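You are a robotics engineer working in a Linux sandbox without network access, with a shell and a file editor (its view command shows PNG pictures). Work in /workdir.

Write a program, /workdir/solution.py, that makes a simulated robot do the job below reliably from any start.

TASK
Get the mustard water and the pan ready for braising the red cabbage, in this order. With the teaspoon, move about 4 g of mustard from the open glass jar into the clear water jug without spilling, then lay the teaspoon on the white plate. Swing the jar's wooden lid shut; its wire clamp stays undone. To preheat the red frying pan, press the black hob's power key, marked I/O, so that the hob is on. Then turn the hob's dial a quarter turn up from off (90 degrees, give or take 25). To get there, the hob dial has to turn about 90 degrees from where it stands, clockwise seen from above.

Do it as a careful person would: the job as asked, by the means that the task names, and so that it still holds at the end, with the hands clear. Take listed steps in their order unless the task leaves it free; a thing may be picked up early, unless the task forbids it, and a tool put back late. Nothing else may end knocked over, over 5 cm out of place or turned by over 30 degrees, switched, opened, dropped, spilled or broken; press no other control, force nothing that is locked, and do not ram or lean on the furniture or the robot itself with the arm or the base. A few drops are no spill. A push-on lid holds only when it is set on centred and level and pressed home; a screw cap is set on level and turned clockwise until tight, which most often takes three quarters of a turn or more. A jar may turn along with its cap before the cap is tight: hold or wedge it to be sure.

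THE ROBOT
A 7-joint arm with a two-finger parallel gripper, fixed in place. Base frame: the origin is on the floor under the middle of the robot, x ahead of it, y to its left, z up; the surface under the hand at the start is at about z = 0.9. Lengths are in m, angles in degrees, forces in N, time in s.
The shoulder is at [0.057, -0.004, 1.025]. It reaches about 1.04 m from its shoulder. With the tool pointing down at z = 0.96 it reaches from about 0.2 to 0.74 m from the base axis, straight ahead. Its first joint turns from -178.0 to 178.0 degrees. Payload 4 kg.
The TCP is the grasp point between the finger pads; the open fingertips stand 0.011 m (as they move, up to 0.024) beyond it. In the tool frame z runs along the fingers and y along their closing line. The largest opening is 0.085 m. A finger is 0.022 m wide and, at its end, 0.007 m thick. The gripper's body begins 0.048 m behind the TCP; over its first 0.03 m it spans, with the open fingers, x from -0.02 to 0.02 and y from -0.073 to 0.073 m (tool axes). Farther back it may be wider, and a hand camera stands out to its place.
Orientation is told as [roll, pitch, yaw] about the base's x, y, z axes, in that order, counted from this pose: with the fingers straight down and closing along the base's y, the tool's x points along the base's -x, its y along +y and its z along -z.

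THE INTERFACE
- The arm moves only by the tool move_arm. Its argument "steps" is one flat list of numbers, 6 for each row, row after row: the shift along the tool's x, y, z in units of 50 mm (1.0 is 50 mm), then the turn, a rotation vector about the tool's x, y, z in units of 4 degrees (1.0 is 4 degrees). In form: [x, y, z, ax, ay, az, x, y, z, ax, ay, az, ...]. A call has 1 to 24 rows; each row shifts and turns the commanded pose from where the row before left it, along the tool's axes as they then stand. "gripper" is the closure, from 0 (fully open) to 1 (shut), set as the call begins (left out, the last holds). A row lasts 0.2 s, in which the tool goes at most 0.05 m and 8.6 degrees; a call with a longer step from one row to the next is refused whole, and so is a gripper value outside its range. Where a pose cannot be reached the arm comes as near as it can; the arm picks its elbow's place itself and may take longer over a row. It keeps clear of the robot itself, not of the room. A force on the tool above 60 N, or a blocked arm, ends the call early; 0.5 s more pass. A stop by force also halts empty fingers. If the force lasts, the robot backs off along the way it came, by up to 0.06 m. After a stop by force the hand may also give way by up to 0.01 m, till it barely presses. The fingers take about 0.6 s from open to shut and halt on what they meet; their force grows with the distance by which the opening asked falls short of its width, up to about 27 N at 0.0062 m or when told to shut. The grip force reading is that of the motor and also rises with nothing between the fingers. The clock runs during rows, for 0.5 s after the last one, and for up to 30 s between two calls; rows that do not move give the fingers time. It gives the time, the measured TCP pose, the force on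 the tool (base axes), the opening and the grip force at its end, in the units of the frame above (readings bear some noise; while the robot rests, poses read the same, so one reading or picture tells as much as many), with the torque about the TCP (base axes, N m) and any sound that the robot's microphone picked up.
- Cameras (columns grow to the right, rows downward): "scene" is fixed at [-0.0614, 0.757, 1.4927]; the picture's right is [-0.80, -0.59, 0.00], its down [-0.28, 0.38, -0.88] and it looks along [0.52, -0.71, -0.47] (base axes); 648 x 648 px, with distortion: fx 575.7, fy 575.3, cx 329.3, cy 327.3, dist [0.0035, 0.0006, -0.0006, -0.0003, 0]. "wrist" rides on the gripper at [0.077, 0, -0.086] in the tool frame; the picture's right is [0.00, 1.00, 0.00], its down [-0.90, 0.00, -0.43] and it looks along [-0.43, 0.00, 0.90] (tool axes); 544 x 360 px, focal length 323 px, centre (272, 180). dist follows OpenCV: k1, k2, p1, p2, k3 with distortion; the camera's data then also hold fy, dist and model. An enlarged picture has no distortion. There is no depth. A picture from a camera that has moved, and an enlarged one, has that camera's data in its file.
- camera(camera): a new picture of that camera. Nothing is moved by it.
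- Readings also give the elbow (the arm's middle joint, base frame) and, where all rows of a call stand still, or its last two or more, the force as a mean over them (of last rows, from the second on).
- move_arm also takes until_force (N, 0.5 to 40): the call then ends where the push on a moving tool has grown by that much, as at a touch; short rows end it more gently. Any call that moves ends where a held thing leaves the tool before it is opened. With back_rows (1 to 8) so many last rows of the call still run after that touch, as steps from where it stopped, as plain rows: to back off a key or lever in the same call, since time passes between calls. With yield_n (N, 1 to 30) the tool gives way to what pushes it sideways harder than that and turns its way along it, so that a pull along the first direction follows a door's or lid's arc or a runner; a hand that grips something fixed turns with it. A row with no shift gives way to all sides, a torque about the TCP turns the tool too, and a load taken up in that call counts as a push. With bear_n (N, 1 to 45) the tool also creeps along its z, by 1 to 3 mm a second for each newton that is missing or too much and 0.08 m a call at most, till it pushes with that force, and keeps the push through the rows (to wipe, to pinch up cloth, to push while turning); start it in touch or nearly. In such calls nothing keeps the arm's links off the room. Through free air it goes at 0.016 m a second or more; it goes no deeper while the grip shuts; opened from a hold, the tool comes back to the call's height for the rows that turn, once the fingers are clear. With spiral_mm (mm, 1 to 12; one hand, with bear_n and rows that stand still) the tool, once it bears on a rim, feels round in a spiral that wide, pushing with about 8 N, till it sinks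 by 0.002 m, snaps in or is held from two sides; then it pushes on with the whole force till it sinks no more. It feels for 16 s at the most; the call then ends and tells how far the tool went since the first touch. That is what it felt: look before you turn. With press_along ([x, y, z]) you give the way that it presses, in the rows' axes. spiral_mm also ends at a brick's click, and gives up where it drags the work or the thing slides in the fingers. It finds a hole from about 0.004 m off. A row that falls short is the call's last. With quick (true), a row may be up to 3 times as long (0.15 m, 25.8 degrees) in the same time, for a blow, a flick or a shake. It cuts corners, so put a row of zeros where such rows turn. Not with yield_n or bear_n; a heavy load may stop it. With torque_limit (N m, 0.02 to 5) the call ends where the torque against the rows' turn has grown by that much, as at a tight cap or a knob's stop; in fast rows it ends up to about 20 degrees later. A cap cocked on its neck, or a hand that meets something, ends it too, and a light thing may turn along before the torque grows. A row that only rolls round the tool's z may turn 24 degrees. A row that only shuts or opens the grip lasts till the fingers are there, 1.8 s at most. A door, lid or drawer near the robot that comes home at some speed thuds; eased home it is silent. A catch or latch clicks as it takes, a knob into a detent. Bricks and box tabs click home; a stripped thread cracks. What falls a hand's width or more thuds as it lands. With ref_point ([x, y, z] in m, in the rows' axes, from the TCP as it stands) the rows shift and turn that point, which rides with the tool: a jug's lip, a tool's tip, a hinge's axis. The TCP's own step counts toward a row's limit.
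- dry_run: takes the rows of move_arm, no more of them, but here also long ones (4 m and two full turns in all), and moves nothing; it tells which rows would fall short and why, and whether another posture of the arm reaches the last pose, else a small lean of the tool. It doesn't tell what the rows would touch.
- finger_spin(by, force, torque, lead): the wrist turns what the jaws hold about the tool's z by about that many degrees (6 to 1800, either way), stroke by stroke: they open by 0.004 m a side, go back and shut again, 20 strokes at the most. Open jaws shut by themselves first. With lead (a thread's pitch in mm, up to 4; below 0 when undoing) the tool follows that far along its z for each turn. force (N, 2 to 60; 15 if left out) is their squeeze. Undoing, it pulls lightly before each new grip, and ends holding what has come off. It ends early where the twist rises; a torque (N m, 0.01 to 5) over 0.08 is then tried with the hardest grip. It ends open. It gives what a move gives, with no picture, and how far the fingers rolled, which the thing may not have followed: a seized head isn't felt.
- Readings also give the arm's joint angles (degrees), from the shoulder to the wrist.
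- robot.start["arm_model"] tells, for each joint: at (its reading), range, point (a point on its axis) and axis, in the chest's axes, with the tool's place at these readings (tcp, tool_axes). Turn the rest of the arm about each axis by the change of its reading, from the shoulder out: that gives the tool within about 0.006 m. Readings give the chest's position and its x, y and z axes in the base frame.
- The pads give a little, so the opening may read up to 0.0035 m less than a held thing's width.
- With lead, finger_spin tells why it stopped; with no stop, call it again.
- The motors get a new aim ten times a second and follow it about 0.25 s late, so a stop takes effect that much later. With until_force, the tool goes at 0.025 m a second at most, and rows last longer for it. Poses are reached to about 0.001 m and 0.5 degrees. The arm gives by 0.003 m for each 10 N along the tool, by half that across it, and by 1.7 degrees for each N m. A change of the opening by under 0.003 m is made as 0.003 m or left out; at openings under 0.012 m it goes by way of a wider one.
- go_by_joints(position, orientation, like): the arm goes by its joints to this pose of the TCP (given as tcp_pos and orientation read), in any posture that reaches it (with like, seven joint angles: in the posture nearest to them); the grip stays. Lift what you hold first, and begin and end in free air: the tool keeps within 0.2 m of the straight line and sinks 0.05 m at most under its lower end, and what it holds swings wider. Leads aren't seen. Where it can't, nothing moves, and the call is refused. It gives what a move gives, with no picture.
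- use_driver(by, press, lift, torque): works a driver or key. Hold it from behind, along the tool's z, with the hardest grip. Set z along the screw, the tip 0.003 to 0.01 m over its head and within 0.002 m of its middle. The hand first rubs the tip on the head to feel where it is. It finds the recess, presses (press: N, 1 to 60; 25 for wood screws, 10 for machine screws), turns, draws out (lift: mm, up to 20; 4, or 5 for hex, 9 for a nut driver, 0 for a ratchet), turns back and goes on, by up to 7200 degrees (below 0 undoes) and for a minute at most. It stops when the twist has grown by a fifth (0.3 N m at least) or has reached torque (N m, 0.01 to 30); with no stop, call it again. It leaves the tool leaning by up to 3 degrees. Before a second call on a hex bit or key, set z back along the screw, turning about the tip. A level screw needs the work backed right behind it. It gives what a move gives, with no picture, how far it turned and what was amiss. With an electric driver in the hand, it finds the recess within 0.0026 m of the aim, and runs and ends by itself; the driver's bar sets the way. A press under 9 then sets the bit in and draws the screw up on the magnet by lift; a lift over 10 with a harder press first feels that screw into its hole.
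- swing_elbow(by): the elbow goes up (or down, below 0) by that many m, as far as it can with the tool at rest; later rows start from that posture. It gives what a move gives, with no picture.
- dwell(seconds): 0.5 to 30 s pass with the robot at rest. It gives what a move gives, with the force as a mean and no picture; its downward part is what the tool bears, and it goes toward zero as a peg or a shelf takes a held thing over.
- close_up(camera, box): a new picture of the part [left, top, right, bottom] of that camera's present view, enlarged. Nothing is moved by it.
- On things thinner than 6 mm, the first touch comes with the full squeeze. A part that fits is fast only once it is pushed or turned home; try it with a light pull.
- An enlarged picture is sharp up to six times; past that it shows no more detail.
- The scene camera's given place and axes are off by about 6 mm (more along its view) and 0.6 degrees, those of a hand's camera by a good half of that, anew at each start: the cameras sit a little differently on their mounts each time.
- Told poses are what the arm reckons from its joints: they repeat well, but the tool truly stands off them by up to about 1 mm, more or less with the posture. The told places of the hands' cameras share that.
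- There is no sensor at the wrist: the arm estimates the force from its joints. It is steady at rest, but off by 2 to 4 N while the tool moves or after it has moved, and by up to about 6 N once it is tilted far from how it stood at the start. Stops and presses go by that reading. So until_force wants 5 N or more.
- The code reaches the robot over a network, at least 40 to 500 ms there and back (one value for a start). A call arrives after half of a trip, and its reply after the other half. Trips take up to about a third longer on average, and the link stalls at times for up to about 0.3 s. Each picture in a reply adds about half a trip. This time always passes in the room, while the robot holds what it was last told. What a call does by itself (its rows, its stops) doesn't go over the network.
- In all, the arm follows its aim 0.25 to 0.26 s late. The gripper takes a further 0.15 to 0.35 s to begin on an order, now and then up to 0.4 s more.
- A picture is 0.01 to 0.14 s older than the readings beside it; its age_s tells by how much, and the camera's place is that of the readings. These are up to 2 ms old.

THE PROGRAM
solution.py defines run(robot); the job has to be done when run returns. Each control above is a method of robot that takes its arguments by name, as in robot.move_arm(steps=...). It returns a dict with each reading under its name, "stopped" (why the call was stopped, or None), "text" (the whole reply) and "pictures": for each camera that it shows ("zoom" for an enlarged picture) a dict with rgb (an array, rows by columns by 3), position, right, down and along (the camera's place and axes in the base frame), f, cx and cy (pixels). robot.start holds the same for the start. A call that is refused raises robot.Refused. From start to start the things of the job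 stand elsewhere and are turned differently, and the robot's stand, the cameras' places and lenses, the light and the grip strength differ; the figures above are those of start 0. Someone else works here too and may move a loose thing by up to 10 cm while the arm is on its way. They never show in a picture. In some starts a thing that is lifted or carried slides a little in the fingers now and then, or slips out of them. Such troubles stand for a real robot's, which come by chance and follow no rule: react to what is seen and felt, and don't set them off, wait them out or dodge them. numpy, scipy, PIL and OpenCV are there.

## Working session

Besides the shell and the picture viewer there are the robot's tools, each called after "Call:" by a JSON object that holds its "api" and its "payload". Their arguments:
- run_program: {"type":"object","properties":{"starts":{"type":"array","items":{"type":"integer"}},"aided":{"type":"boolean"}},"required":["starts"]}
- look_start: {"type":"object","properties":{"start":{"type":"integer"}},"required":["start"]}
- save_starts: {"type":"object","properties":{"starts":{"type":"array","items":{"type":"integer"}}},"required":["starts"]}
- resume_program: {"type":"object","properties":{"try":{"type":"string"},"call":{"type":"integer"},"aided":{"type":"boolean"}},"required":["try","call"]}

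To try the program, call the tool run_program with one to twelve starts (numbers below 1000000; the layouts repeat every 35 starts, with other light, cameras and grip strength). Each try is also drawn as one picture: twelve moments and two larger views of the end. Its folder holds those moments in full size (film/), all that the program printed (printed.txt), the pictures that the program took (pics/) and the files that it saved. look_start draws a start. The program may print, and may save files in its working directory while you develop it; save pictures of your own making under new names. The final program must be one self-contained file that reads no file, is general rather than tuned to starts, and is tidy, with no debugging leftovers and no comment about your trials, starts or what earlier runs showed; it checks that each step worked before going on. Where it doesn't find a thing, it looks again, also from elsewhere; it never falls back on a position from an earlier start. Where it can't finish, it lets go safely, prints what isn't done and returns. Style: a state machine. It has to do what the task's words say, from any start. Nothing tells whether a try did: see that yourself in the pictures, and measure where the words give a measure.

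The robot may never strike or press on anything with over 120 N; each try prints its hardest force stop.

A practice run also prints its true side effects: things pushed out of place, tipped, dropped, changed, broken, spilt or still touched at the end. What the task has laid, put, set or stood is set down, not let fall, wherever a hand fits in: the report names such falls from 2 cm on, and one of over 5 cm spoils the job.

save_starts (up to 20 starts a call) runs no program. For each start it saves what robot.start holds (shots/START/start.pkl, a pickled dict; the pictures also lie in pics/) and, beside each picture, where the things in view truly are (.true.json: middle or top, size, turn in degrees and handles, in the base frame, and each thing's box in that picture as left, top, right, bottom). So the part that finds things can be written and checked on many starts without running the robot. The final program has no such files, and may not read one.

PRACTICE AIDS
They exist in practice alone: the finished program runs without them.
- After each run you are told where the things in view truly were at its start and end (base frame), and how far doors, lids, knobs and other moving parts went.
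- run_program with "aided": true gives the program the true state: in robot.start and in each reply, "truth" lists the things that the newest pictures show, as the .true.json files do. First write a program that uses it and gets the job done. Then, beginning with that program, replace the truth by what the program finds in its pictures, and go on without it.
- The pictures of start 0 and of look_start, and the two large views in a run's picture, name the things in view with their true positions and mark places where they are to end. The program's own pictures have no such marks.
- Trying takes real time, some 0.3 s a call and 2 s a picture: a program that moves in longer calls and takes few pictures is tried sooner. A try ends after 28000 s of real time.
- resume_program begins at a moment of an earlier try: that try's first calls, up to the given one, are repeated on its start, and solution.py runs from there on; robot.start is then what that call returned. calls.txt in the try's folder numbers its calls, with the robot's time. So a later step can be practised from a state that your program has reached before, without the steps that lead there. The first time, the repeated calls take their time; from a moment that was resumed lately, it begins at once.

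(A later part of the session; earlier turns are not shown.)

```bash
cd /workdir && cat src/vision.py
```

```text
# ---------------------------------------------------------------------------------------------------------- pictures

SIGHT = turn('y', -LENS_TILT) @ UP
MOUNT = Pose(LENS, turn('y', -LENS_TILT) @ turn('z', 90))       # the wrist camera's nominal pose in the tool frame
FOCAL, PICTURE = 323.4, vec(544, 360)

# Edges of the right finger when it is open (tool frame, mm), each with its darker side on its left.
FINGER_EDGES = [((11, 43.95, -23), (11, 43.95, 8)), ((11, 49.1, 0), (11, 49.1, -24)),
                ((11, 48.1, -26.4), (11, 45, -26.4)), ((-11, 42.6, 7), (-11, 42.6, -13)),
                ((8, 42.6, 11), (-7, 42.6, 11))]


def search(score, spread, rounds=12, tries=240):
    """The offsets that score best, by rounds of random tries that close in on the best among them."""
    rng = np.random.default_rng(0)
    mean, root = np.zeros(len(spread)), np.diag(spread)
    for _ in range(rounds):
        trials = mean + rng.standard_normal((tries, len(spread))) @ root
        best = trials[np.argsort(score(trials))[-tries // 10:]] - mean
        root = np.linalg.cholesky(best.T @ best / len(best) + 1e-10 * np.eye(len(spread))).T
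        mean = mean + best.mean(axis=0)
    return mean


def offset_pose(offset):
    """A shift (mm) and a rotation vector (degrees) as a pose."""
    return Pose(offset[:3] * MM, Rotation.from_rotvec(offset[3:], degrees=True).as_matrix())


def displaced(points, offsets):
    """The points once for each of the offsets."""
    turns = Rotation.from_rotvec(offsets[:, 3:], degrees=True).as_matrix()
    moved = points.reshape(-1, 3) @ turns.transpose(0, 2, 1) + offsets[:, None, :3] * MM
    return moved.reshape(-1, *points.shape)


def refine(score, pose, spread, leash=0.0):
    """The pose near the given one that scores best; score takes a function that places points once for each try."""
    spread = np.array(spread, float)
    axes = np.eye(6)[spread > 0]

    def rate(trials):
        offsets = trials * (axes @ spread) @ axes
        return score(lambda points: pose.apply(displaced(points, offsets))) - leash * (trials ** 2).sum(axis=1)

    best = search(rate, np.ones(len(axes)), rounds=4 + 2 * len(axes))
    return pose @ offset_pose(best * (axes @ spread) @ axes)


def blurred(image, sigma):
    return cv2.GaussianBlur(image, (0, 0), sigma)


def doubled(x, y):
    """A direction with its angle doubled, so that opposite ones count the same."""
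    return np.stack([x * x - y * y, 2 * x * y], axis=-1)


def edge_field(rgb):
    """The doubled direction across the edge at each pixel, up to 1 long at clear edges."""
    down, across = np.gradient(blurred(rgb, 1), axis=(0, 1))
    power = (down ** 2 + across ** 2).mean(axis=-1)[..., None] + 1e-9
    return doubled(across, down).mean(axis=2) / power * np.tanh(np.sqrt(power) / 0.04) ** 2


def circle(radius, z=0.0, count=72):
    """Points counterclockwise around the z axis."""
    angles = np.linspace(0, 2 * np.pi, count, endpoint=False)
    return np.c_[radius * np.cos(angles), radius * np.sin(angles), np.full(count, z)]


class View:
    """A picture, the pose of the camera that took it, and which of its pixels are hidden."""

    def __init__(self, rgb, eye, focal, centre):
        self.rgb, self.eye, self.focal, self.centre = rgb.astype(np.float32), eye, focal, centre - 0.5
        self.hidden = np.zeros(rgb.shape[:2], np.uint8)

    def pixels(self, points):
        seen = (points - self.eye.p) @ self.eye.R
        return seen[..., :2] / np.maximum(seen[..., 2:], 1e-3) * self.focal + self.centre

    def hide(self, points):
        hull = cv2.convexHull(np.clip(self.pixels(points), -3000, 3000).astype(np.int32))
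        cv2.fillConvexPoly(self.hidden, hull, 1)

    def masked(self, image):
        image = image.astype(np.float32)
        image[self.hidden > 0] = np.nan
        return image

    @staticmethod
    def read(image, pixels):
        """The image's values at the pixels; not a number outside of it."""
        grid = pixels.reshape(len(pixels), -1, 2).astype(np.float32)
        values = cv2.remap(image, grid, None, cv2.INTER_LINEAR, borderValue=(np.nan,) * 4)
        return values.reshape(pixels.shape[:-1] + image.shape[2:])

    def trace(self, lines):
        """The pixels of lines of points, and at each the direction to the line's right."""
        pixels = self.pixels(lines)
        along = np.gradient(pixels, axis=-2)
        return pixels, along[..., ::-1] * vec(-1, 1) / (np.linalg.norm(along, axis=-1, keepdims=True) + 1e-9)

    def step(self, image, lines, gap):
        """By how much the image's values grow across lines of points, from their left to their right."""
        pixels, right = self.trace(lines)
        return np.nan_to_num(self.read(image, pixels + gap * right) - self.read(image, pixels - gap * right))


def total(values):
    """One mean for each try."""
    return np.nan_to_num(values).reshape(len(values), -1).mean(axis=1)


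def calibrate(pictures):
    """The camera's true pose in the tool frame, from the open fingers in pictures of differing backgrounds."""
    lightest = np.sort([picture.mean(axis=2) for picture in pictures], axis=0)[-2]
    view = View(lightest, MOUNT, FOCAL, PICTURE / 2)
    right = np.array([np.linspace(a, b, 24) for a, b in FINGER_EDGES]) * MM
    edges = np.concatenate([right, right[:, ::-1] * vec(1, -1, 1)])
    tool = Pose(ORIGIN, np.eye(3))
    for blur, spread in (5, (4, 4, 6, 0, 0, 0)), (2, (1, 1, 2, 0, 0, 0)), (1, (0.3,) * 6):
        image = blurred(view.rgb, blur)
        tool = refine(lambda place: total(view.step(image, place(edges), blur)), tool, spread)
    return tool.inverse() @ MOUNT


def box(x, y, z):
    return np.array([(a, b, c) for a in x for b in y for c in z])


def wrist_view(picture, tool, width, mount, tint):
    """The view that a picture gives, in the counter's own colour and without the fingers."""
    view = View(picture['rgb'] / tint, tool @ mount, picture['f'], vec(picture['cx'], picture['cy']))
    y, z = width / 2 / MM, 25 - 13 * (width / 0.085) ** 2
    finger = box((-12, 12), (y - 1, y + 14), (z - 45, z))
    link = np.vstack([box((-15, 15), (y, y + 22), (z - 38, z - 60)), box((-20, 20), (y, 72), (-45, -55))])
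    for part in finger, link:
        for side in 1, -1:
            view.hide(tool.apply(part * vec(1, side, 1) * MM))
    return view


def counter_tint(pictures):
    """The counter's colour, as the pictures show it."""
    colours = np.concatenate([picture[::4, ::4].reshape(-1, 3) for picture in pictures]).astype(float)
    pale = (colours.min(axis=1) > 0.7 * colours.max(axis=1)) & (colours.min(axis=1) > 70)
    return np.median(colours[pale], axis=0)


Area = namedtuple('Area', 'centre half ruled_out', defaults=[()])


class Plan:
    """What some views show of a level plane, cell by cell; rows run along x and columns along y."""

    def __init__(self, views, area, z, cell, margin=0.0):
        half = np.broadcast_to(area.half, 2)
        x, y = [np.arange(-size, size + cell, cell) for size in half + margin]
        self.points = np.stack(np.broadcast_arrays(area.centre[0] + x[:, None], area.centre[1] + y, z), axis=-1)
        self.searched = np.outer(np.abs(x) <= half[0], np.abs(y) <= half[1])
        for point in area.ruled_out:
            self.searched &= np.linalg.norm(self.points[..., :2] - point[:2], axis=-1) > 0.06
        self.views, self.z, self.cell = views, z, cell
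        self.rgb = self.layers(lambda rgb: rgb)
        self.grey = self.rgb.mean(axis=-1)

    def layers(self, feature):
        """A feature of each view's picture in each cell; not a number where the view does not show the cell."""
        images = [blurred(feature(view.rgb), 0.35 * self.cell * view.focal / abs(view.eye.p[2] - self.z))
                  for view in self.views]
        return np.array([view.read(view.masked(image), view.pixels(self.points))
                         for view, image in zip(self.views, images)])

    @staticmethod
    def merge(layers):
        """The mean over the views; 0 where none of them shows a cell."""
        return np.nansum(layers, axis=0) / np.maximum(np.isfinite(layers).sum(axis=0), 1)

    @staticmethod
    def weigh(image, weights):
        return cv2.filter2D(image.astype(np.float32), -1, weights.astype(np.float32), borderType=cv2.BORDER_CONSTANT)

    def mean_over(self, image, region):
        return self.weigh(image, region / region.sum())

    def stencil(self, size, yaw=0):
        """Coordinates (mm) of the cells around a thing that is turned by yaw."""
        steps = np.arange(-divide(size * MM, self.cell), divide(size * MM, self.cell) + 1) * self.cell / MM
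        cos, sin, _ = heading(yaw)
        return steps[:, None] * cos + steps * sin, steps * cos - steps[:, None] * sin

    def matcher(self, layers, faint):
        """A function that tells for each cell how well lines that are darker on their left fit there, -1 to 1."""
        slopes = np.gradient(layers, axis=(1, 2))
        fields = [self.merge(slope / (np.hypot(*slopes) + faint)) for slope in slopes] + [np.isfinite(layers).any(0)]

        def match(lines):
            along = np.gradient(lines, axis=-2).reshape(-1, 3)
            along /= np.linalg.norm(along, axis=1, keepdims=True)
            cells = np.round(lines.reshape(-1, 3)[:, :2] / self.cell).astype(int)
            reach = np.abs(cells).max()
            weights = np.zeros((3, 2 * reach + 1, 2 * reach + 1))
            for layer, values in zip(weights, (along[:, 1], -along[:, 0], 1)):
                np.add.at(layer, tuple(cells.T + reach), values / len(cells))
            x, y, shown = map(self.weigh, fields, weights)
            return (x + y) / np.maximum(shown, 0.6)

        return match

    def peak(self, scores, yaw=0):
        cell = np.unravel_index(np.argmax(np.where(self.searched, scores, -np.inf)), scores.shape)
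        return float(scores[cell]), lying(self.points[cell], yaw)

    def best_turned(self, scores_at, yaws):
        return max((self.peak(scores_at(yaw), yaw) for yaw in yaws), key=lambda found: found[0])


def saturation(rgb):
    return 1 - rgb[..., 2] / (rgb[..., :2].max(axis=-1) + 0.02)


def paleness(rgb):
    """1 for the greys of the counter, the plate and the jug; 0 for what is dark or coloured."""
    return np.clip((0.4 - saturation(rgb)) / 0.1, 0, 1) * np.clip((rgb.mean(axis=-1) - 0.3) / 0.1, 0, 1)


def outline_strength(view, lines):
    """How clearly each of some lines of points shows as an edge."""
    pixels, right = view.trace(lines)
    field = np.nan_to_num(view.read(view.masked(blurred(edge_field(view.rgb), 0.8)), pixels))
    return total((field * doubled(right[..., 0], right[..., 1])).sum(axis=-1))


def fit_outline(view, lines, pose, spread, blurs, leash=0.0):
    """Fit an outline to the edges in a view, from coarse to fine (blurs in mm); returns how well it fits, and where."""
    scale = view.focal / np.linalg.norm(pose.p - view.eye.p) * MM
    edges = edge_field(view.rgb)
    for blur in blurs:
        gap = max(blur * scale, 0.7)
        field = view.masked(blurred(edges, gap))

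        def score(place):
            pixels, right = view.trace(place(lines))
            on, off = (np.nan_to_num(view.read(field, pixels + shift * right)) for shift in (0, 2 * gap + 2))
            return total(((on - off / 2) * doubled(right[..., 0], right[..., 1])).sum(axis=-1))

        pose = refine(score, pose, np.array(spread) * blur / blurs[0], leash)
    return score(lambda points: pose.apply(points[None]))[0], pose


def fit_steps(view, image, lines, pose, spread, blurs, faint):
    """Fit lines that are darker on their left, from coarse to fine; returns how well they fit, and where."""
    scale = view.focal / np.linalg.norm(pose.p - view.eye.p) * MM
    for blur in blurs:
        gap = max(blur * scale, 1)
        soft = view.masked(blurred(image, 0.7 * gap))

        def score(place):
            return total(np.tanh(view.step(soft, place(lines), gap) / faint))

        pose = refine(score, pose, np.array(spread) * blur / blurs[0])
    seen = np.isfinite(view.read(soft, view.pixels(pose.apply(lines)))).mean()
    return score(lambda points: pose.apply(points[None]))[0] / max(seen, 0.5), pose


# --------------------------------------------------------------------------------------------------------- the teaspoon

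# Each spot_ function searches an area in some views, and each fit_ function refines a pose in one view. They all
# return how well the thing fits, and its pose.

BOWL_HEIGHT = 9.6 * MM
SPOON_MIDDLE = vec(-0.0475, 0, 0)
HEAP_OF_A_GRAM = 205                             # square mm that a gram of mustard covers in the bowl

# The teaspoon's edge (mm), from the handle's end to the bowl's tip. Its frame has its origin in the middle of the
# bowl's rim and its x axis toward the tip.
SPOON_SHAPE = np.array([
    (-116, 2.6, -6.5), (-114.5, 4, -6.6), (-102.5, 4.4, -7.4), (-87.5, 3.7, -6), (-72.5, 3.1, -3.6),
    (-57.5, 2.4, -0.6), (-47.5, 2.2, 1.4), (-32.5, 2, 4.2), (-26.2, 2.4, 2.4), (-23.2, 3.8, 0.8), (-20.8, 7.1, 0.5),
    (-16.4, 10.8, 0.4), (-10.4, 13.4, 0.4), (-2.4, 14.35, 0.4), (3.6, 13.8, 0.4), (9.6, 12.15, 0.4),
    (15.6, 9.35, 0.5), (20, 6.3, 0.8), (22.6, 2.3, 0.9)])
# The same when it lies overturned, on its neck and its tip; the foot of the dome mirrors the counter and does not show.
OVERTURNED_SHAPE = np.array([
    (-116, 2.6, 7.2), (-114.5, 4, 7.2), (-102.5, 4.4, 7.3), (-87.5, 3.7, 4.9), (-72.5, 3.1, 1.6), (-57.5, 2.4, -2.3),
    (-47.5, 2.2, -4.9), (-32.5, 2, -8.6), (-26.2, 2.4, -7.2), (-22, 3.4, -5.2), (-18.3, 6.2, -3.1), (-14.4, 9.5, -3.3),
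    (-9.2, 11.8, -3.7), (-2.1, 12.6, -4.2), (3.2, 12.1, -4.5), (8.4, 10.7, -4.9), (13.7, 8.2, -5.4), (17.6, 5.5, -5.9),
    (19.9, 2, -6.2)])


def spoon_outline(shape, count=70):
    """The spoon's two edges, with the spoon on their left."""
    run = np.r_[0, np.cumsum(np.linalg.norm(np.diff(shape, axis=0), axis=1))]
    edge = np.array([np.interp(np.linspace(0, run[-1], count), run, column) for column in shape.T]).T * MM
    return np.array([edge * vec(1, -1, 1), edge[::-1]])


def spot_spoon(views, area):
    """The teaspoon is an island of edges: a full bowl, a handle, and little around them."""
    plan = Plan(views, area, COUNTER + BOWL_HEIGHT, 2.5 * MM, 0.14)
    busy = plan.merge(plan.layers(lambda rgb: np.linalg.norm(edge_field(rgb), axis=-1)))
    clutter = np.where(np.isfinite(plan.grey).any(axis=0), busy, 0.2) + plan.merge(1 - paleness(plan.rgb)) / 8
    steel = busy * (1 - plan.merge(np.clip((saturation(plan.rgb) - 0.5) / 0.2, 0, 1)))

    def scores_at(yaw):
        x, y = plan.stencil(150, yaw)
        bowl, handle = np.hypot(x / 22, y / 14), np.hypot(x - np.clip(x, -113, -25), y)
        outside = (bowl > 1.4) & (handle > 11)
        near = outside & ((bowl < 2.1) | (handle < 22))
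        ends = [near & (np.abs(y) < 8) & (side * x > 0) for side in (1, -1)]
        around = sum(share * region / region.sum() for share, region in zip((1, 0.3, 0.3), (near, *ends)))
        left, right = (plan.mean_over(busy, (bowl < 1) & (side * y > 3)) for side in (1, -1))
        return np.cbrt(left * right * plan.mean_over(steel, handle < 5)) - plan.weigh(clutter, around)

    return plan.best_turned(scores_at, range(0, 360, 6))


def fit_either_way_up(view, spoon):
    return [fit_outline(view, spoon_outline(shape), spoon, (3, 3, 0, 0, 0, 2.5), (2, 0.8, 0.3))
            for shape in (SPOON_SHAPE, OVERTURNED_SHAPE)]


def fit_spoon(view, spoon):
    """The teaspoon where it lies."""
    return max(fit_either_way_up(view, spoon), key=lambda fit: fit[0])


def fit_held_spoon(view, tool, hold):
    """The teaspoon's pose in the tool frame; between the pads it may have slid and tipped."""
    pads = vec(hold.inverse().apply(FINGERTIP)[0] - 0.012, 0, -0.003)
    lines = spoon_outline(SPOON_SHAPE[5:], 45) - pads
    guesses = [tool @ hold @ lying(pads + vec(slide * MM, 0, 0), 0) for slide in (0, -5, -10, 5)]
    fits = [fit_outline(view, lines, guess, (2.5, 0.7, 1, 1.5, 2.5, 0.7), (0.7, 0.2), 0.003) for guess in guesses]
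    score, pose = max(fits, key=lambda fit: fit[0])
    return score, tool.inverse() @ pose @ lying(-pads, 0)


def hide_spoon(view, spoon):
    for part in SPOON_SHAPE[:10], SPOON_SHAPE[9:]:
        corners = [part * vec(1, side, 1) + vec(ahead, side * 1.5, dz)
                   for side in (1, -1) for ahead in (-1.5, 1.5) for dz in (1, -3)]
        view.hide(spoon.apply(np.vstack(corners) * MM))


def mustard_in_bowl(view, spoon):
    """Grams of mustard in the teaspoon, from the size of the light heap; the steel around a heap mirrors it darkly."""
    cell = 0.25
    x, y = np.meshgrid(np.arange(-20, 19.5, cell), np.arange(-15, 15, cell), indexing='ij')
    rgb = np.nan_to_num(view.read(view.rgb, view.pixels(spoon.apply(np.stack([x, y, 0 * x + 0.5], axis=-1) * MM))))
    inset = np.interp(x, SPOON_SHAPE[:, 0], SPOON_SHAPE[:, 1]) - np.abs(y)
    if np.percentile(saturation(rgb)[inset > 1.5], 25) < 0.55:
        return 0.0
    green = blurred(rgb[..., 1], 1)
    core, fringe = (np.abs(x - 8) < 5) & (np.abs(y) < 4), (x < -5) & (inset > 1) & (inset < 2.5)
    light = green > (np.median(green[core]) + np.median(green[fringe])) / 2
    patches, _ = ndimage.label(ndimage.binary_opening(light & (inset > 1), iterations=6))
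    return (np.bincount(patches[patches > 0], minlength=1).max() * cell ** 2 / HEAP_OF_A_GRAM) ** 1.5


# --------------------------------------------------------------------------------------- the jar, the jug and the plate

JAR_RIM, JUG_RIM, PLATE_TOP = COUNTER + 0.113, COUNTER + 0.145, COUNTER + 0.02
HINGE = vec(0.0412, 0, -0.012)                   # in the jar's frame: origin in its mouth, x axis toward the hinge
LID_OPEN = 125


def spot_jar(views, area):
    plan = Plan(views, area, JAR_RIM - 0.008, 2 * MM, 0.04)
    colour = saturation(plan.rgb)
    yellow = plan.mean_over(plan.merge(np.clip((colour - 0.7) / 0.15, 0, 1)), np.hypot(*plan.stencil(35)) < 24)
    score, mustard = plan.peak(yellow * plan.matcher(-colour, 0.02)(circle(0.028)))
    return score, lying(at_height(mustard.p, JAR_RIM), 0)


def fit_jar(view, jar):
    """The grey wire ring around the jar's neck stands out from the yellow inside and the cloth outside."""
    colour = saturation(view.rgb)
    _, jar = fit_steps(view, -colour, circle(0.028, -0.008)[None], jar, (3, 3, 0, 0, 0, 0), (2,), 0.4)
    scale = view.focal / np.linalg.norm(jar.p - view.eye.p) * MM
    colour = view.masked(blurred(colour, 0.6 * scale))
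    rings = np.array([circle(radius * MM, -0.013) for radius in (28.5, 31, 33.5)])

    def score(place):
        inside, ring, outside = view.read(colour, view.pixels(place(rings))).transpose(1, 0, 2)
        return total(np.tanh((np.minimum(inside, outside) - ring) / 0.2))

    jar = refine(score, jar, (1, 1, 0, 0, 0, 0))
    return score(lambda points: jar.apply(points[None]))[0], jar


def lid_pose(angle):
    """The lid's frame, on the lid's axis and level with the hinge, in the jar's frame."""
    return lying(HINGE, 0, angle) @ lying(-HINGE * vec(1, 0, 0), 0)


def find_open_lid(view, jar):
    """The jar turned so that the rings of its open lid fit best, and how well they do."""
    rings = lid_pose(LID_OPEN).apply(np.array([circle(0.024, 0.006), circle(0.026, 0.010), circle(0.021, 0.012)]))
    jars = [lying(jar.p, yaw) for yaw in np.arange(0, 360, 0.5)]
    scores = outline_strength(view, np.array([turned.apply(rings) for turned in jars]))
    return scores.max(), jars[np.argmax(scores)]


def mustard_shows(view, jar):
    """The share of the jar's mouth in which mustard is seen."""
    mouth = jar.p + np.array([circle(radius * MM, -0.008, 24) for radius in (6, 12, 18, 22)])
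    return np.mean(view.read(saturation(view.rgb), view.pixels(mouth)) > 0.75)


def fit_shut_lid(view, jar):
    return fit_outline(view, circle(0.032, 0.016)[None], jar, (3, 3, 0, 0, 0, 0), (1.5, 0.5))


def spot_jug(views, area):
    """The jug shows as a grey ring at the level of its water and as a faint one at its rim."""
    water, rim = (Plan(views, area, z, 2 * MM, 0.07) for z in (COUNTER + 0.038, JUG_RIM - 3 * MM))
    coloured = water.mean_over(water.merge(1 - paleness(water.rgb)), np.hypot(*water.stencil(50)) < 50)
    at_water, at_rim = water.matcher(water.grey, 0.01), rim.matcher(rim.grey, 0.01)
    rings = at_water(circle(0.0505)) - at_water(circle(0.045)) + at_rim(circle(0.0603))
    score, jug = water.peak(rings / 3 - coloured / 2)
    return score, lying(at_height(jug.p, JUG_RIM), 0)


def fit_jug(view, jug):
    """Within the rim, the glass darkens the counter a little."""
    return fit_steps(view, view.rgb.mean(axis=2), circle(0.0603, -0.003)[None], jug, (4, 4, 0, 0, 0, 0), (2, 0.8), 0.03)


def spot_plate(views, area):
    plan = Plan(views, area, PLATE_TOP, 3 * MM, 0.11)
    return plan.peak(-plan.matcher(plan.grey, 0.02)(circle(0.099)))


def bare_counter(views, area):
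    """Points of the counter, and how far each is from the counter's edge and from dark or coloured things."""
    plan = Plan(views, area, COUNTER, 5 * MM, 0.05)
    bare = blurred(plan.merge(paleness(plan.rgb)), 2.5) > 0.6
    room = ndimage.distance_transform_edt(np.pad(bare, 1))[1:-1, 1:-1] * plan.cell
    return plan.points[::5, ::5].reshape(-1, 3), room[::5, ::5].ravel()


# -------------------------------------------------------------------------------------------------------------- the hob

def rectangle(x0, x1, y0, y1):
    """The four sides of a rectangle that is given in mm."""
    corners = np.array([(x0, y0, 0), (x1, y0, 0), (x1, y1, 0), (x0, y1, 0), (x0, y0, 0)]) * MM
    return np.array([np.linspace(a, b, 14)[1:-1] for a, b in zip(corners, corners[1:])])


# The hob's panel has its origin half way from the power key to the dial, and its x axis toward the dial.
PANEL = COUNTER + 0.052
KEY, DIAL, DIAL_TOP = vec(-0.095, 0, 0.001), vec(0.095, 0, 0), 0.023
DISPLAY = (-34, 13.75, -11, 11)
PANEL_EDGES = np.concatenate([rectangle(*DISPLAY), rectangle(-64.75, 44.25, 15, 34),
                              rectangle(62.25, 127.25, -32.5, 32.5)])


def spot_panel(views, area):
    plan = Plan(views, area, PANEL, 3 * MM, 0.14)
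    match = plan.matcher(plan.grey, 0.03)
    return plan.best_turned(lambda yaw: match(lying(ORIGIN, yaw).apply(PANEL_EDGES)), range(0, 360, 3))


def fit_panel(view, panel):
    return fit_steps(view, np.log(view.rgb.mean(axis=2) + 0.1), PANEL_EDGES, panel, (4, 4, 0, 0, 0, 2), (3, 0.8), 1.0)


def display_lit(view, panel):
    x0, x1, y0, y1 = DISPLAY
    cells = np.stack(np.broadcast_arrays(np.arange(x0, x1)[:, None], np.arange(y0, y1), 0), axis=-1) * MM
    rgb = view.read(view.masked(view.rgb), view.pixels(panel.apply(cells)))
    return np.mean(rgb[..., 0] > 1.3 * rgb[..., 1] + 0.15) > 0.02


def dial_angle(view, panel):
    """How far the dial's white pointer stands clockwise from off; None where it does not show."""
    angles = np.arange(-90, 270, 2)
    rays = np.array([[DIAL + DIAL_TOP * UP + r * MM * heading(90 - angle) for r in range(7, 15)] for angle in angles])
    light = view.read(view.masked(view.rgb.mean(axis=2)), view.pixels(panel.apply(rays)))
    light = ndimage.uniform_filter1d(np.nan_to_num(light).mean(axis=1), 7, mode='wrap')
    return angles[np.argmax(light)] if light.max() > 1.8 * np.median(light) > 0 else None
```

```bash
cd /workdir && sed -n 310,332p src/job.py; cat dev/hook.py; cat dev/t56.py; ls; ls runs 2>/dev/null | tail -20
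```

```text
            raise Trouble('the teaspoon was not set down')
        arm.lift(MM)
        self.let_go(self.below_hold(spoon.p[2]))

    # -- plans

    def plan_turn(self, spoon):
        """A grip from above and the tool's pose at the end, to lay the teaspoon so that it is easy to take."""
        arm, obstacles, balance = self.arm, self.scene.obstacles(), spoon.apply(BALANCE)
        spots = sorted(self.scene.free_spots(balance), key=lambda spot: apart(spot[0], balance) - 2 * min(spot[1], 0.1))
        if not spots:
            raise Trouble('there is no free spot for the teaspoon')

        def worth(goal, room):
            return (min(arm.ease(self.scoop_grip(goal), obstacles), 0.8) + 10 * min(room, 0.1)
                    - 2 * apart(goal.apply(BALANCE), balance) - abs(wrap(goal.yaw - spoon.yaw)) / 1000)

        goals = [(lying(at_height(point, spoon.p[2]), yaw) @ lying(-BALANCE * vec(1, 0, 0), 0), room)
                 for point, room in spots[:120:2] for yaw in bearing(point) + np.arange(-90, 91, 15)]
        goal, _ = max(goals, key=lambda option: worth(*option))
        options = []
        for lean in 0, 8, 16:
            for yaw in spoon.yaw, spoon.yaw + 180:

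# ---- development hook
import pickle, time, functools, traceback
np.set_printoptions(precision=4, suppress=True, linewidth=200)
LOG = open('log.txt', 'w'); TRUTH = {}; DEV = dict(n=0, state='', t=0, fresh=[])
def log(*a): print(*a, file=LOG, flush=True)
def learn(r):
    DEV['t'] = r.get('t', DEV['t']); DEV['fresh'] = [t['name'] for t in r.get('truth') or []]
    for t in r.get('truth') or []:
        old = TRUTH.get(t['name'])
        if old and apart(old['centre'], t['centre']) > 0.004 and t['name'] in ('clip-top mustard jar', 'water jug', 'side plate', 'glass hob', 'red frying pan', 'silicone turner', 'hot dog bun'): log('MOVED', t['name'], old['centre'], t['centre'], old.get('yaw'), t.get('yaw'))
        TRUTH[t['name']] = t
class Spy:
    def __init__(s, robot): s.r = robot; s.start = robot.start; s.Refused = robot.Refused; learn(robot.start)
    def __getattr__(s, name):
        def call(**k):
            try: r = getattr(s.r, name)(**k)
            except s.Refused as e: log('  REFUSED', name, e); raise
            learn(r)
            if name not in ('camera', 'close_up'):
                log('    %s t %.1f' % (name[:4], r['t']), r['tcp_pos'], 'q', [int(q) for q in r['joint angles']], 'w', r['width'], 'F', r['force'], r['stopped'] or '', [l for l in r['text'].split('\n') if 'heard' in l or 'short' in l] or '')
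            return r
        return call
def true_pose(fn):
    try:
        if 'spoon' in fn: t = TRUTH['teaspoon']; return lying(vec(*t['centre']), t['yaw'], t['tilt']) @ Pose(vec(0.0475, 0, 0.0026), np.eye(3))
        if 'jug' in fn: t = TRUTH['water jug']; return lying(vec(*t['centre']) - 0.0148 * heading(t['yaw']), 0)
        if 'plate' in fn: return lying(vec(*TRUTH['side plate']['centre']), 0)
        if 'panel' in fn: k = vec(*TRUTH['hob power key']['centre']); d = vec(*TRUTH['hob dial']['pivot']); return lying((k + d) / 2, angle_of(d - k))
        return lying(vec(*TRUTH['clip-top mustard jar']['centre']), angle_of(TRUTH['wooden jar lid']['axis']) - 90)
    except KeyError: return None
def spied(name):
    f = globals()[name]
    def g(*a):
        t0 = time.process_time(); r = f(*a); dt = time.process_time() - t0
        if isinstance(r, tuple):
            P = a[1] @ r[1] if name == 'fit_held_spoon' else r[1]; Q = true_pose(name)
            err = 'err %s %.1f' % (((P.p - Q.p) * 1000).round(1)[:3 if 'held' in name else 2], wrap(P.yaw - Q.yaw)) if Q else ''
            extra = 'hold %s pitch %.1f corner %.1f' % ((r[1].p * 1000).round(1), -np.degrees(np.arcsin(P.R[2, 0])), r[1].inverse().apply(LOWER_CORNER)[0] * 1000) if 'held' in name else ''
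            log('  %s %.2f' % (name, r[0]), P.p.round(4), '%.1f' % P.yaw, err, extra, '(%.1fs)' % dt)
        else: log('  %s' % name, r)
        return r
    globals()[name] = g
for _n in 'spot_spoon spot_jar spot_jug fit_jug spot_plate spot_panel fit_spoon fit_held_spoon fit_jar find_open_lid fit_shut_lid fit_panel mustard_in_bowl mustard_shows display_lit dial_angle'.split(): spied(_n)
for _k, _v in KINDS.items(): KINDS[_k] = _v._replace(spot=globals()[_v.spot.__name__], fit=_v.fit and globals()[_v.fit.__name__])
_either = fit_either_way_up
def fit_either_way_up(view, spoon):
    r = _either(view, spoon); d = spoon.p - view.eye.p; d /= np.linalg.norm(d)
    log('  either up %.2f over %.2f side %.2f along %.2f tilt %s' % (r[0][0], r[1][0], abs(d @ spoon.R[:, 1]), d @ spoon.R[:, 0], TRUTH.get('teaspoon', {}).get('tilt'))); return r
_shot = Scene.shot
def shot(s, point=None, size=None):
    pic, tool, width = _shot(s, point, size); DEV['n'] += 1; name = '%02d_%s' % (DEV['n'], DEV['state'])
    pickle.dump(dict(pic=pic, p=tool.p, R=tool.R, truth=list(TRUTH.values()), fresh=DEV['fresh'], width=width, hold=s.arm.hold and tuple(s.arm.hold), mount=s.mount and tuple(s.mount), tint=s.tint), open(name + '.pkl', 'wb'))
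    log('  pic', name, size or ''); return pic, tool, width
Scene.shot = shot
def staged(name):
    f = getattr(Job, name)
    @functools.wraps(f)
    def g(s, *a):
        if name != 'recover': DEV['state'] = name
        log('STATE', name, 't', DEV['t'])
        try: return f(s, *a)
        except Exception as e: log('TROUBLE', name, repr(e) if isinstance(e, s.troubles) else traceback.format_exc()); raise
    setattr(Job, name, g)
STATES = 'look_around take_spoon turn_spoon flip_spoon put_spoon_back reach_jar scoop carry pour lay_spoon check_plate shut_lid check_lid check_hob press_key turn_dial recover give_up'.split()
for _n in STATES: staged(_n)
def run(robot):
    Job(Spy(robot)).run(); log('END', DEV['t'], 'cpu', time.process_time())
from vl import *
ims=[]
for a in sys.argv[2:]:
    f=glob.glob('/workdir/runs/%s/%s_*.pkl'%(sys.argv[1],a))[0]; d=load(f); t=d['T']['teaspoon']; print(a,t['centre'],t['yaw'],t['tilt'],t.get('foot_top_z'),'teaspoon' in d['fresh'])
    ims.append(label(np.ascontiguousarray(d['pic']['rgb'][:,:,::-1]),f[14:]))
out(ims,3,0.85)
__pycache__
build.sh
dev
pics
runs
shots
solution.py
src
start0
view
019_start11
019_start2
020_start11
020_start2
021_start0
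021_start1
021_start2
021_start4
021_start5
021_start6
022_start10
022_start13
022_start7
022_start9
023_start14
023_start7
024_start11
024_start13
024_start14
024_start19
```

```bash
cd /workdir/dev && python t56.py 024_start14 23 24 25 26 27 45 46 47 48; ls ../runs/024_start14 | head -100
```

```text
23 [0.341, 0.33, 0.907] 148.0 18 [0.896, 0.919] True
24 [0.341, 0.33, 0.907] 148.0 18 [0.896, 0.919] True
25 [0.341, 0.33, 0.907] 148.0 18 [0.896, 0.919] True
26 [0.341, 0.33, 0.907] 148.0 18 [0.896, 0.919] True
27 [0.341, 0.33, 0.907] 148.0 18 [0.896, 0.919] True
45 [0.342, 0.331, 0.947] 149.0 17 [0.935, 0.958] True
46 [0.619, 0.324, 1.128] 41.0 39 [1.077, 1.178] True
47 [0.619, 0.324, 1.127] 41.0 39 [1.077, 1.178] True
48 [0.62, 0.325, 1.074] 40.0 40 [1.023, 1.125] True
01_look_around.pkl
02_look_around.pkl
03_look_around.pkl
04_look_around.pkl
05_look_around.pkl
06_look_around.pkl
07_look_around.pkl
08_look_around.pkl
09_look_around.pkl
10_take_spoon.pkl
11_take_spoon.pkl
12_turn_spoon.pkl
13_take_spoon.pkl
14_take_spoon.pkl
15_take_spoon.pkl
16_take_spoon.pkl
17_take_spoon.pkl
18_take_spoon.pkl
19_take_spoon.pkl
20_take_spoon.pkl
21_take_spoon.pkl
22_flip_spoon.pkl
23_take_spoon.pkl
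24_take_spoon.pkl
25_take_spoon.pkl
26_take_spoon.pkl
27_take_spoon.pkl
28_take_spoon.pkl
29_take_spoon.pkl
30_take_spoon.pkl
31_take_spoon.pkl
32_take_spoon.pkl
33_take_spoon.pkl
34_take_spoon.pkl
35_take_spoon.pkl
36_take_spoon.pkl
37_take_spoon.pkl
38_take_spoon.pkl
39_take_spoon.pkl
40_take_spoon.pkl
41_take_spoon.pkl
42_take_spoon.pkl
43_take_spoon.pkl
44_take_spoon.pkl
45_take_spoon.pkl
46_reach_jar.pkl
47_reach_jar.pkl
48_scoop.pkl
49_scoop.pkl
50_scoop.pkl
51_take_spoon.pkl
52_take_spoon.pkl
53_take_spoon.pkl
54_take_spoon.pkl
55_take_spoon.pkl
56_take_spoon.pkl
57_take_spoon.pkl
58_take_spoon.pkl
59_take_spoon.pkl
60_take_spoon.pkl
61_take_spoon.pkl
62_take_spoon.pkl
63_take_spoon.pkl
64_take_spoon.pkl
65_take_spoon.pkl
66_take_spoon.pkl
67_take_spoon.pkl
68_take_spoon.pkl
69_take_spoon.pkl
70_take_spoon.pkl
71_take_spoon.pkl
72_take_spoon.pkl
73_take_spoon.pkl
74_take_spoon.pkl
75_take_spoon.pkl
76_take_spoon.pkl
77_take_spoon.pkl
78_take_spoon.pkl
79_take_spoon.pkl
80_take_spoon.pkl
81_take_spoon.pkl
82_take_spoon.pkl
83_take_spoon.pkl
84_take_spoon.pkl
85_take_spoon.pkl
86_take_spoon.pkl
87_take_spoon.pkl
88_take_spoon.pkl
89_take_spoon.pkl
90_take_spoon.pkl
91_take_spoon.pkl
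calls.txt
film
film.png
log.txt
pics
printed.txt
solution.py
```

```bash
cd /workdir && grep -v '^    ' runs/024_start19/log.txt | cut -c1-170 | head -150
```

```text
STATE look_around t 0.0
  pic 01_look_around 
  pic 02_look_around 
  pic 03_look_around 
  pic 04_look_around 
  pic 05_look_around 
  pic 06_look_around 
  spot_spoon 0.47 [0.31   0.47   0.9096] 120.0 err [-0.2 -1.1] 0.0  (3.7s)
  spot_jar 0.75 [0.65  0.35  1.013] 0.0 err [ 0. -1.] 75.5  (0.4s)
  spot_jug 0.50 [0.344 0.14  1.045] 0.0 err [1.9 1.6] 0.0  (0.7s)
  spot_plate 0.91 [ 0.414 -0.189  0.92 ] 0.0 err [ 3. -1.] 0.0  (0.1s)
  spot_panel 0.77 [ 0.588 -0.24   0.952] -90.0 err [1. 0.] -0.0  (2.7s)
  pic 07_look_around 
  spot_jug 0.82 [0.344 0.14  1.045] 0.0 err [1.9 1.6] 0.0  (0.0s)
  fit_jug 0.92 [0.3443 0.1393 1.045 ] 0.0 err [2.2 0.8] 0.0  (0.0s)
  pic 08_look_around 
  spot_jar 0.89 [0.65  0.35  1.013] 0.0 err [ 0. -1.] 75.5  (0.0s)
  pic 09_look_around 0.16
  fit_jar 0.83 [0.6505 0.351  1.013 ] 0.0 err [0.5 0. ] 75.5  (0.0s)
  find_open_lid 0.68 [0.6505 0.351  1.013 ] -75.5 err [0.5 0. ] 0.0  (0.1s)
STATE take_spoon t 42.7
  pic 10_take_spoon 
  spot_spoon 0.51 [0.3088 0.4714 0.9096] 120.0 err [-1.5  0.2] 0.0  (0.9s)
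  pic 11_take_spoon 0.18
  either up 0.45 over 0.23 side 0.00 along 0.15 tilt 0
  fit_spoon 0.45 [0.3102 0.4726 0.9096] 119.5 err [-0.1  1.5] -0.5  (0.3s)
STATE turn_spoon t 46.2
  pic 12_turn_spoon 0.18
  either up 0.58 over 0.42 side 0.01 along 0.69 tilt 0
  fit_spoon 0.58 [0.3102 0.4712 0.9096] 119.4 err [-0.   0.1] -0.6  (0.3s)
STATE take_spoon t 74.7
  pic 13_take_spoon 
  spot_spoon 0.51 [0.3044 0.4717 0.9096] 132.0 err [-1.4  1.9] 1.0  (0.9s)
  pic 14_take_spoon 0.18
  either up 0.48 over 0.32 side 0.00 along 0.14 tilt 0
  fit_spoon 0.48 [0.3054 0.4714 0.9096] 131.3 err [-0.4  1.5] 0.3  (0.3s)
  pic 15_take_spoon 0.18
  either up 0.48 over 0.36 side 0.39 along 0.24 tilt 0
  pic 16_take_spoon 0.18
  either up 0.52 over 0.40 side 0.01 along 0.57 tilt 0
  fit_spoon 0.52 [0.305  0.4705 0.9096] 131.7 err [-0.8  0.7] 0.7  (0.3s)
  pic 17_take_spoon 0.08
  fit_held_spoon 0.60 [0.3041 0.4705 0.9492] 131.9 err [-1.1  1.2 -0.4] -0.1 hold [26.8 -0.3 74.4] pitch 0.7 corner -62.4 (0.5s)
STATE recover t 104.7
STATE take_spoon t 110.8
  pic 18_take_spoon 
  spot_spoon 0.49 [0.3722 0.4837 0.9096] 102.0 err [-18.   93.2] -178.0  (1.0s)
  pic 19_take_spoon 
  spot_spoon 0.51 [0.3746 0.4823 0.9096] 96.0 err [-15.6  91.8] 176.0  (1.0s)
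  pic 20_take_spoon 0.18
  either up 0.39 over 0.38 side 0.01 along 0.13 tilt 176
  fit_spoon 0.39 [0.3716 0.4819 0.9096] 101.8 err [-18.6  91.4] -178.2  (0.4s)
STATE turn_spoon t 116.7
  pic 21_turn_spoon 0.18
  either up 0.41 over 0.44 side 0.01 along -0.18 tilt 176
  fit_spoon 0.44 [0.3725 0.4835 0.9096] 100.2 err [-17.7  93. ] -179.8  (0.3s)
STATE take_spoon t 144.5
  pic 22_take_spoon 
  spot_spoon 0.50 [0.3039 0.4715 0.9096] 132.0 err [-64.7  71.6] -180.0  (1.0s)
  pic 23_take_spoon 0.18
  either up 0.31 over 0.37 side 0.00 along 0.14 tilt 176
  fit_spoon 0.37 [0.3066 0.4715 0.9096] 131.3 err [-62.   71.6] 179.3  (0.3s)
  pic 24_take_spoon 0.18
  either up 0.35 over 0.40 side 0.39 along 0.24 tilt 176
STATE flip_spoon t 151.9
  pic 25_flip_spoon 0.18
  either up 0.37 over 0.50 side 0.01 along 0.68 tilt 176
  fit_spoon 0.50 [0.3051 0.4691 0.9096] 131.8 err [-63.5  69.2] 179.8  (0.3s)
STATE take_spoon t 189.0
  pic 26_take_spoon 
  spot_spoon 0.49 [0.3167 0.4587 0.9096] 132.0 err [-0.4  1.4] 0.0  (1.0s)
  pic 27_take_spoon 0.18
  either up 0.42 over 0.33 side 0.01 along 0.09 tilt 5
  fit_spoon 0.42 [0.3172 0.4584 0.9096] 131.4 err [0. 1.] -0.6  (0.4s)
  pic 28_take_spoon 0.18
  either up 0.53 over 0.34 side 0.39 along 0.23 tilt 5
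  pic 29_take_spoon 0.18
  either up 0.51 over 0.38 side 0.01 along 0.57 tilt 5
  fit_spoon 0.51 [0.3162 0.4581 0.9096] 131.8 err [-1.   0.8] -0.2  (0.3s)
TROUBLE take_spoon Trouble('the arm did not get there: stopped in row 4: the held thing left the tool; the commanded pose is now the measured one')
STATE recover t 217.1
STATE take_spoon t 223.4
  pic 30_take_spoon 
  spot_spoon 0.57 [0.3222 0.4574 0.9096] 132.0 err [0.6 2.8] -1.0  (0.9s)
  pic 31_take_spoon 0.18
  either up 0.44 over 0.40 side 0.01 along 0.12 tilt 18
  fit_spoon 0.44 [0.3209 0.4571 0.9096] 132.1 err [-0.7  2.5] -0.9  (0.3s)
  pic 32_take_spoon 0.18
  either up 0.54 over 0.32 side 0.39 along 0.22 tilt 18
  pic 33_take_spoon 0.18
  either up 0.36 over 0.40 side 0.01 along 0.57 tilt 18
  fit_spoon 0.40 [0.322  0.4578 0.9096] 130.9 err [0.3 3.2] -2.1  (0.3s)
  pic 34_take_spoon 0.08
  fit_held_spoon 0.33 [0.316  0.4608 0.9455] 133.4 err [-4.8  5.5  9.1] -0.6 hold [26.2 -2.8 81.6] pitch 3.2 corner -68.2 (0.5s)
STATE reach_jar t 250.6
  pic 35_reach_jar 0.08
  fit_held_spoon 0.44 [0.6498 0.3512 1.1007] 52.1 err [ 1.   1.5 -1.7] 1.1 hold [26.6 -2.5 78.1] pitch 36.6 corner -65.4 (0.5s)
  pic 36_reach_jar 0.16
  fit_jar 0.35 [0.6496 0.3512 1.013 ] -75.5 err [-0.4  0.2] 0.0  (0.0s)
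STATE scoop t 257.4
  pic 37_scoop 0.08
  fit_held_spoon 0.17 [0.6518 0.3479 1.0586] 48.3 err [41.5 40.2 20.1] 140.3 hold [30.1  2.6 68.9] pitch 32.0 corner -60.2 (0.5s)
TROUBLE scoop Trouble('the teaspoon does not show in the fingers')
STATE recover t 260.0
STATE reach_jar t 265.4
  pic 38_reach_jar 0.08
  fit_held_spoon 0.15 [0.644  0.3487 1.1047] 52.4 err [32.6 41.  15.2] 144.4 hold [24.8 -4.5 70. ] pitch 36.4 corner -57.9 (0.5s)
TROUBLE reach_jar Trouble('the teaspoon does not show in the fingers')
STATE recover t 267.8
STATE reach_jar t 267.8
  pic 39_reach_jar 0.08
  fit_held_spoon 0.15 [0.6434 0.3487 1.1055] 51.9 err [33.4 39.9 16. ] 144.9 hold [24.1 -4.6 69.5] pitch 36.1 corner -57.1 (0.5s)
TROUBLE reach_jar Trouble('the teaspoon does not show in the fingers')
STATE recover t 270.9
STATE reach_jar t 270.9
  pic 40_reach_jar 0.08
  fit_held_spoon 0.15 [0.6463 0.3497 1.0982] 51.8 err [35.  41.   8.7] 143.8 hold [23.7 -4.4 76.6] pitch 39.2 corner -62.8 (0.5s)
TROUBLE reach_jar Trouble('the teaspoon does not show in the fingers')
STATE recover t 274.0
STATE reach_jar t 274.0
  pic 41_reach_jar 0.08
  fit_held_spoon 0.15 [0.6435 0.3489 1.1057] 52.3 err [33.1 40.2 15.2] 144.3 hold [24.9 -4.4 69.9] pitch 36.3 corner -57.8 (0.5s)
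TROUBLE reach_jar Trouble('the teaspoon does not show in the fingers')
STATE recover t 277.2
STATE reach_jar t 277.2
  pic 42_reach_jar 0.08
  fit_held_spoon 0.14 [0.6437 0.3492 1.1046] 51.8 err [33.7 39.4 15.1] 144.8 hold [24.6 -4.5 70.1] pitch 36.7 corner -57.9 (0.5s)
TROUBLE reach_jar Trouble('the teaspoon does not show in the fingers')
STATE recover t 280.3
STATE reach_jar t 280.3
  pic 43_reach_jar 0.08
  fit_held_spoon 0.15 [0.6455 0.35   1.1008] 52.0 err [34.5 40.2 10.3] 145.0 hold [23.2 -4.4 74.7] pitch 38.7 corner -60.9 (0.5s)
TROUBLE reach_jar Trouble('the teaspoon does not show in the fingers')
STATE recover t 283.4
STATE reach_jar t 283.4
  pic 44_reach_jar 0.08
  fit_held_spoon 0.15 [0.6442 0.3492 1.1042] 51.9 err [33.5 39.4 14.7] 145.9 hold [24.5 -4.5 70.2] pitch 36.8 corner -57.9 (0.5s)
TROUBLE reach_jar Trouble('the teaspoon does not show in the fingers')
STATE recover t 286.6
STATE reach_jar t 286.6
  pic 45_reach_jar 0.08
  fit_held_spoon 0.16 [0.6456 0.3502 1.0969] 51.5 err [34.6 40.5  7.4] 144.5 hold [23.  -4.3 77.1] pitch 39.8 corner -62.8 (0.6s)
TROUBLE reach_jar Trouble('the teaspoon does not show in the fingers')
STATE recover t 289.7
STATE reach_jar t 289.7
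  pic 46_reach_jar 0.08
  fit_held_spoon 0.16 [0.644  0.3489 1.1032] 51.9 err [33.  40.9 13.3] 144.9 hold [24.5 -4.1 70.4] pitch 36.4 corner -58.1 (0.5s)
TROUBLE reach_jar Trouble('the teaspoon does not show in the fingers')
STATE recover t 293.0
STATE reach_jar t 293.0
```

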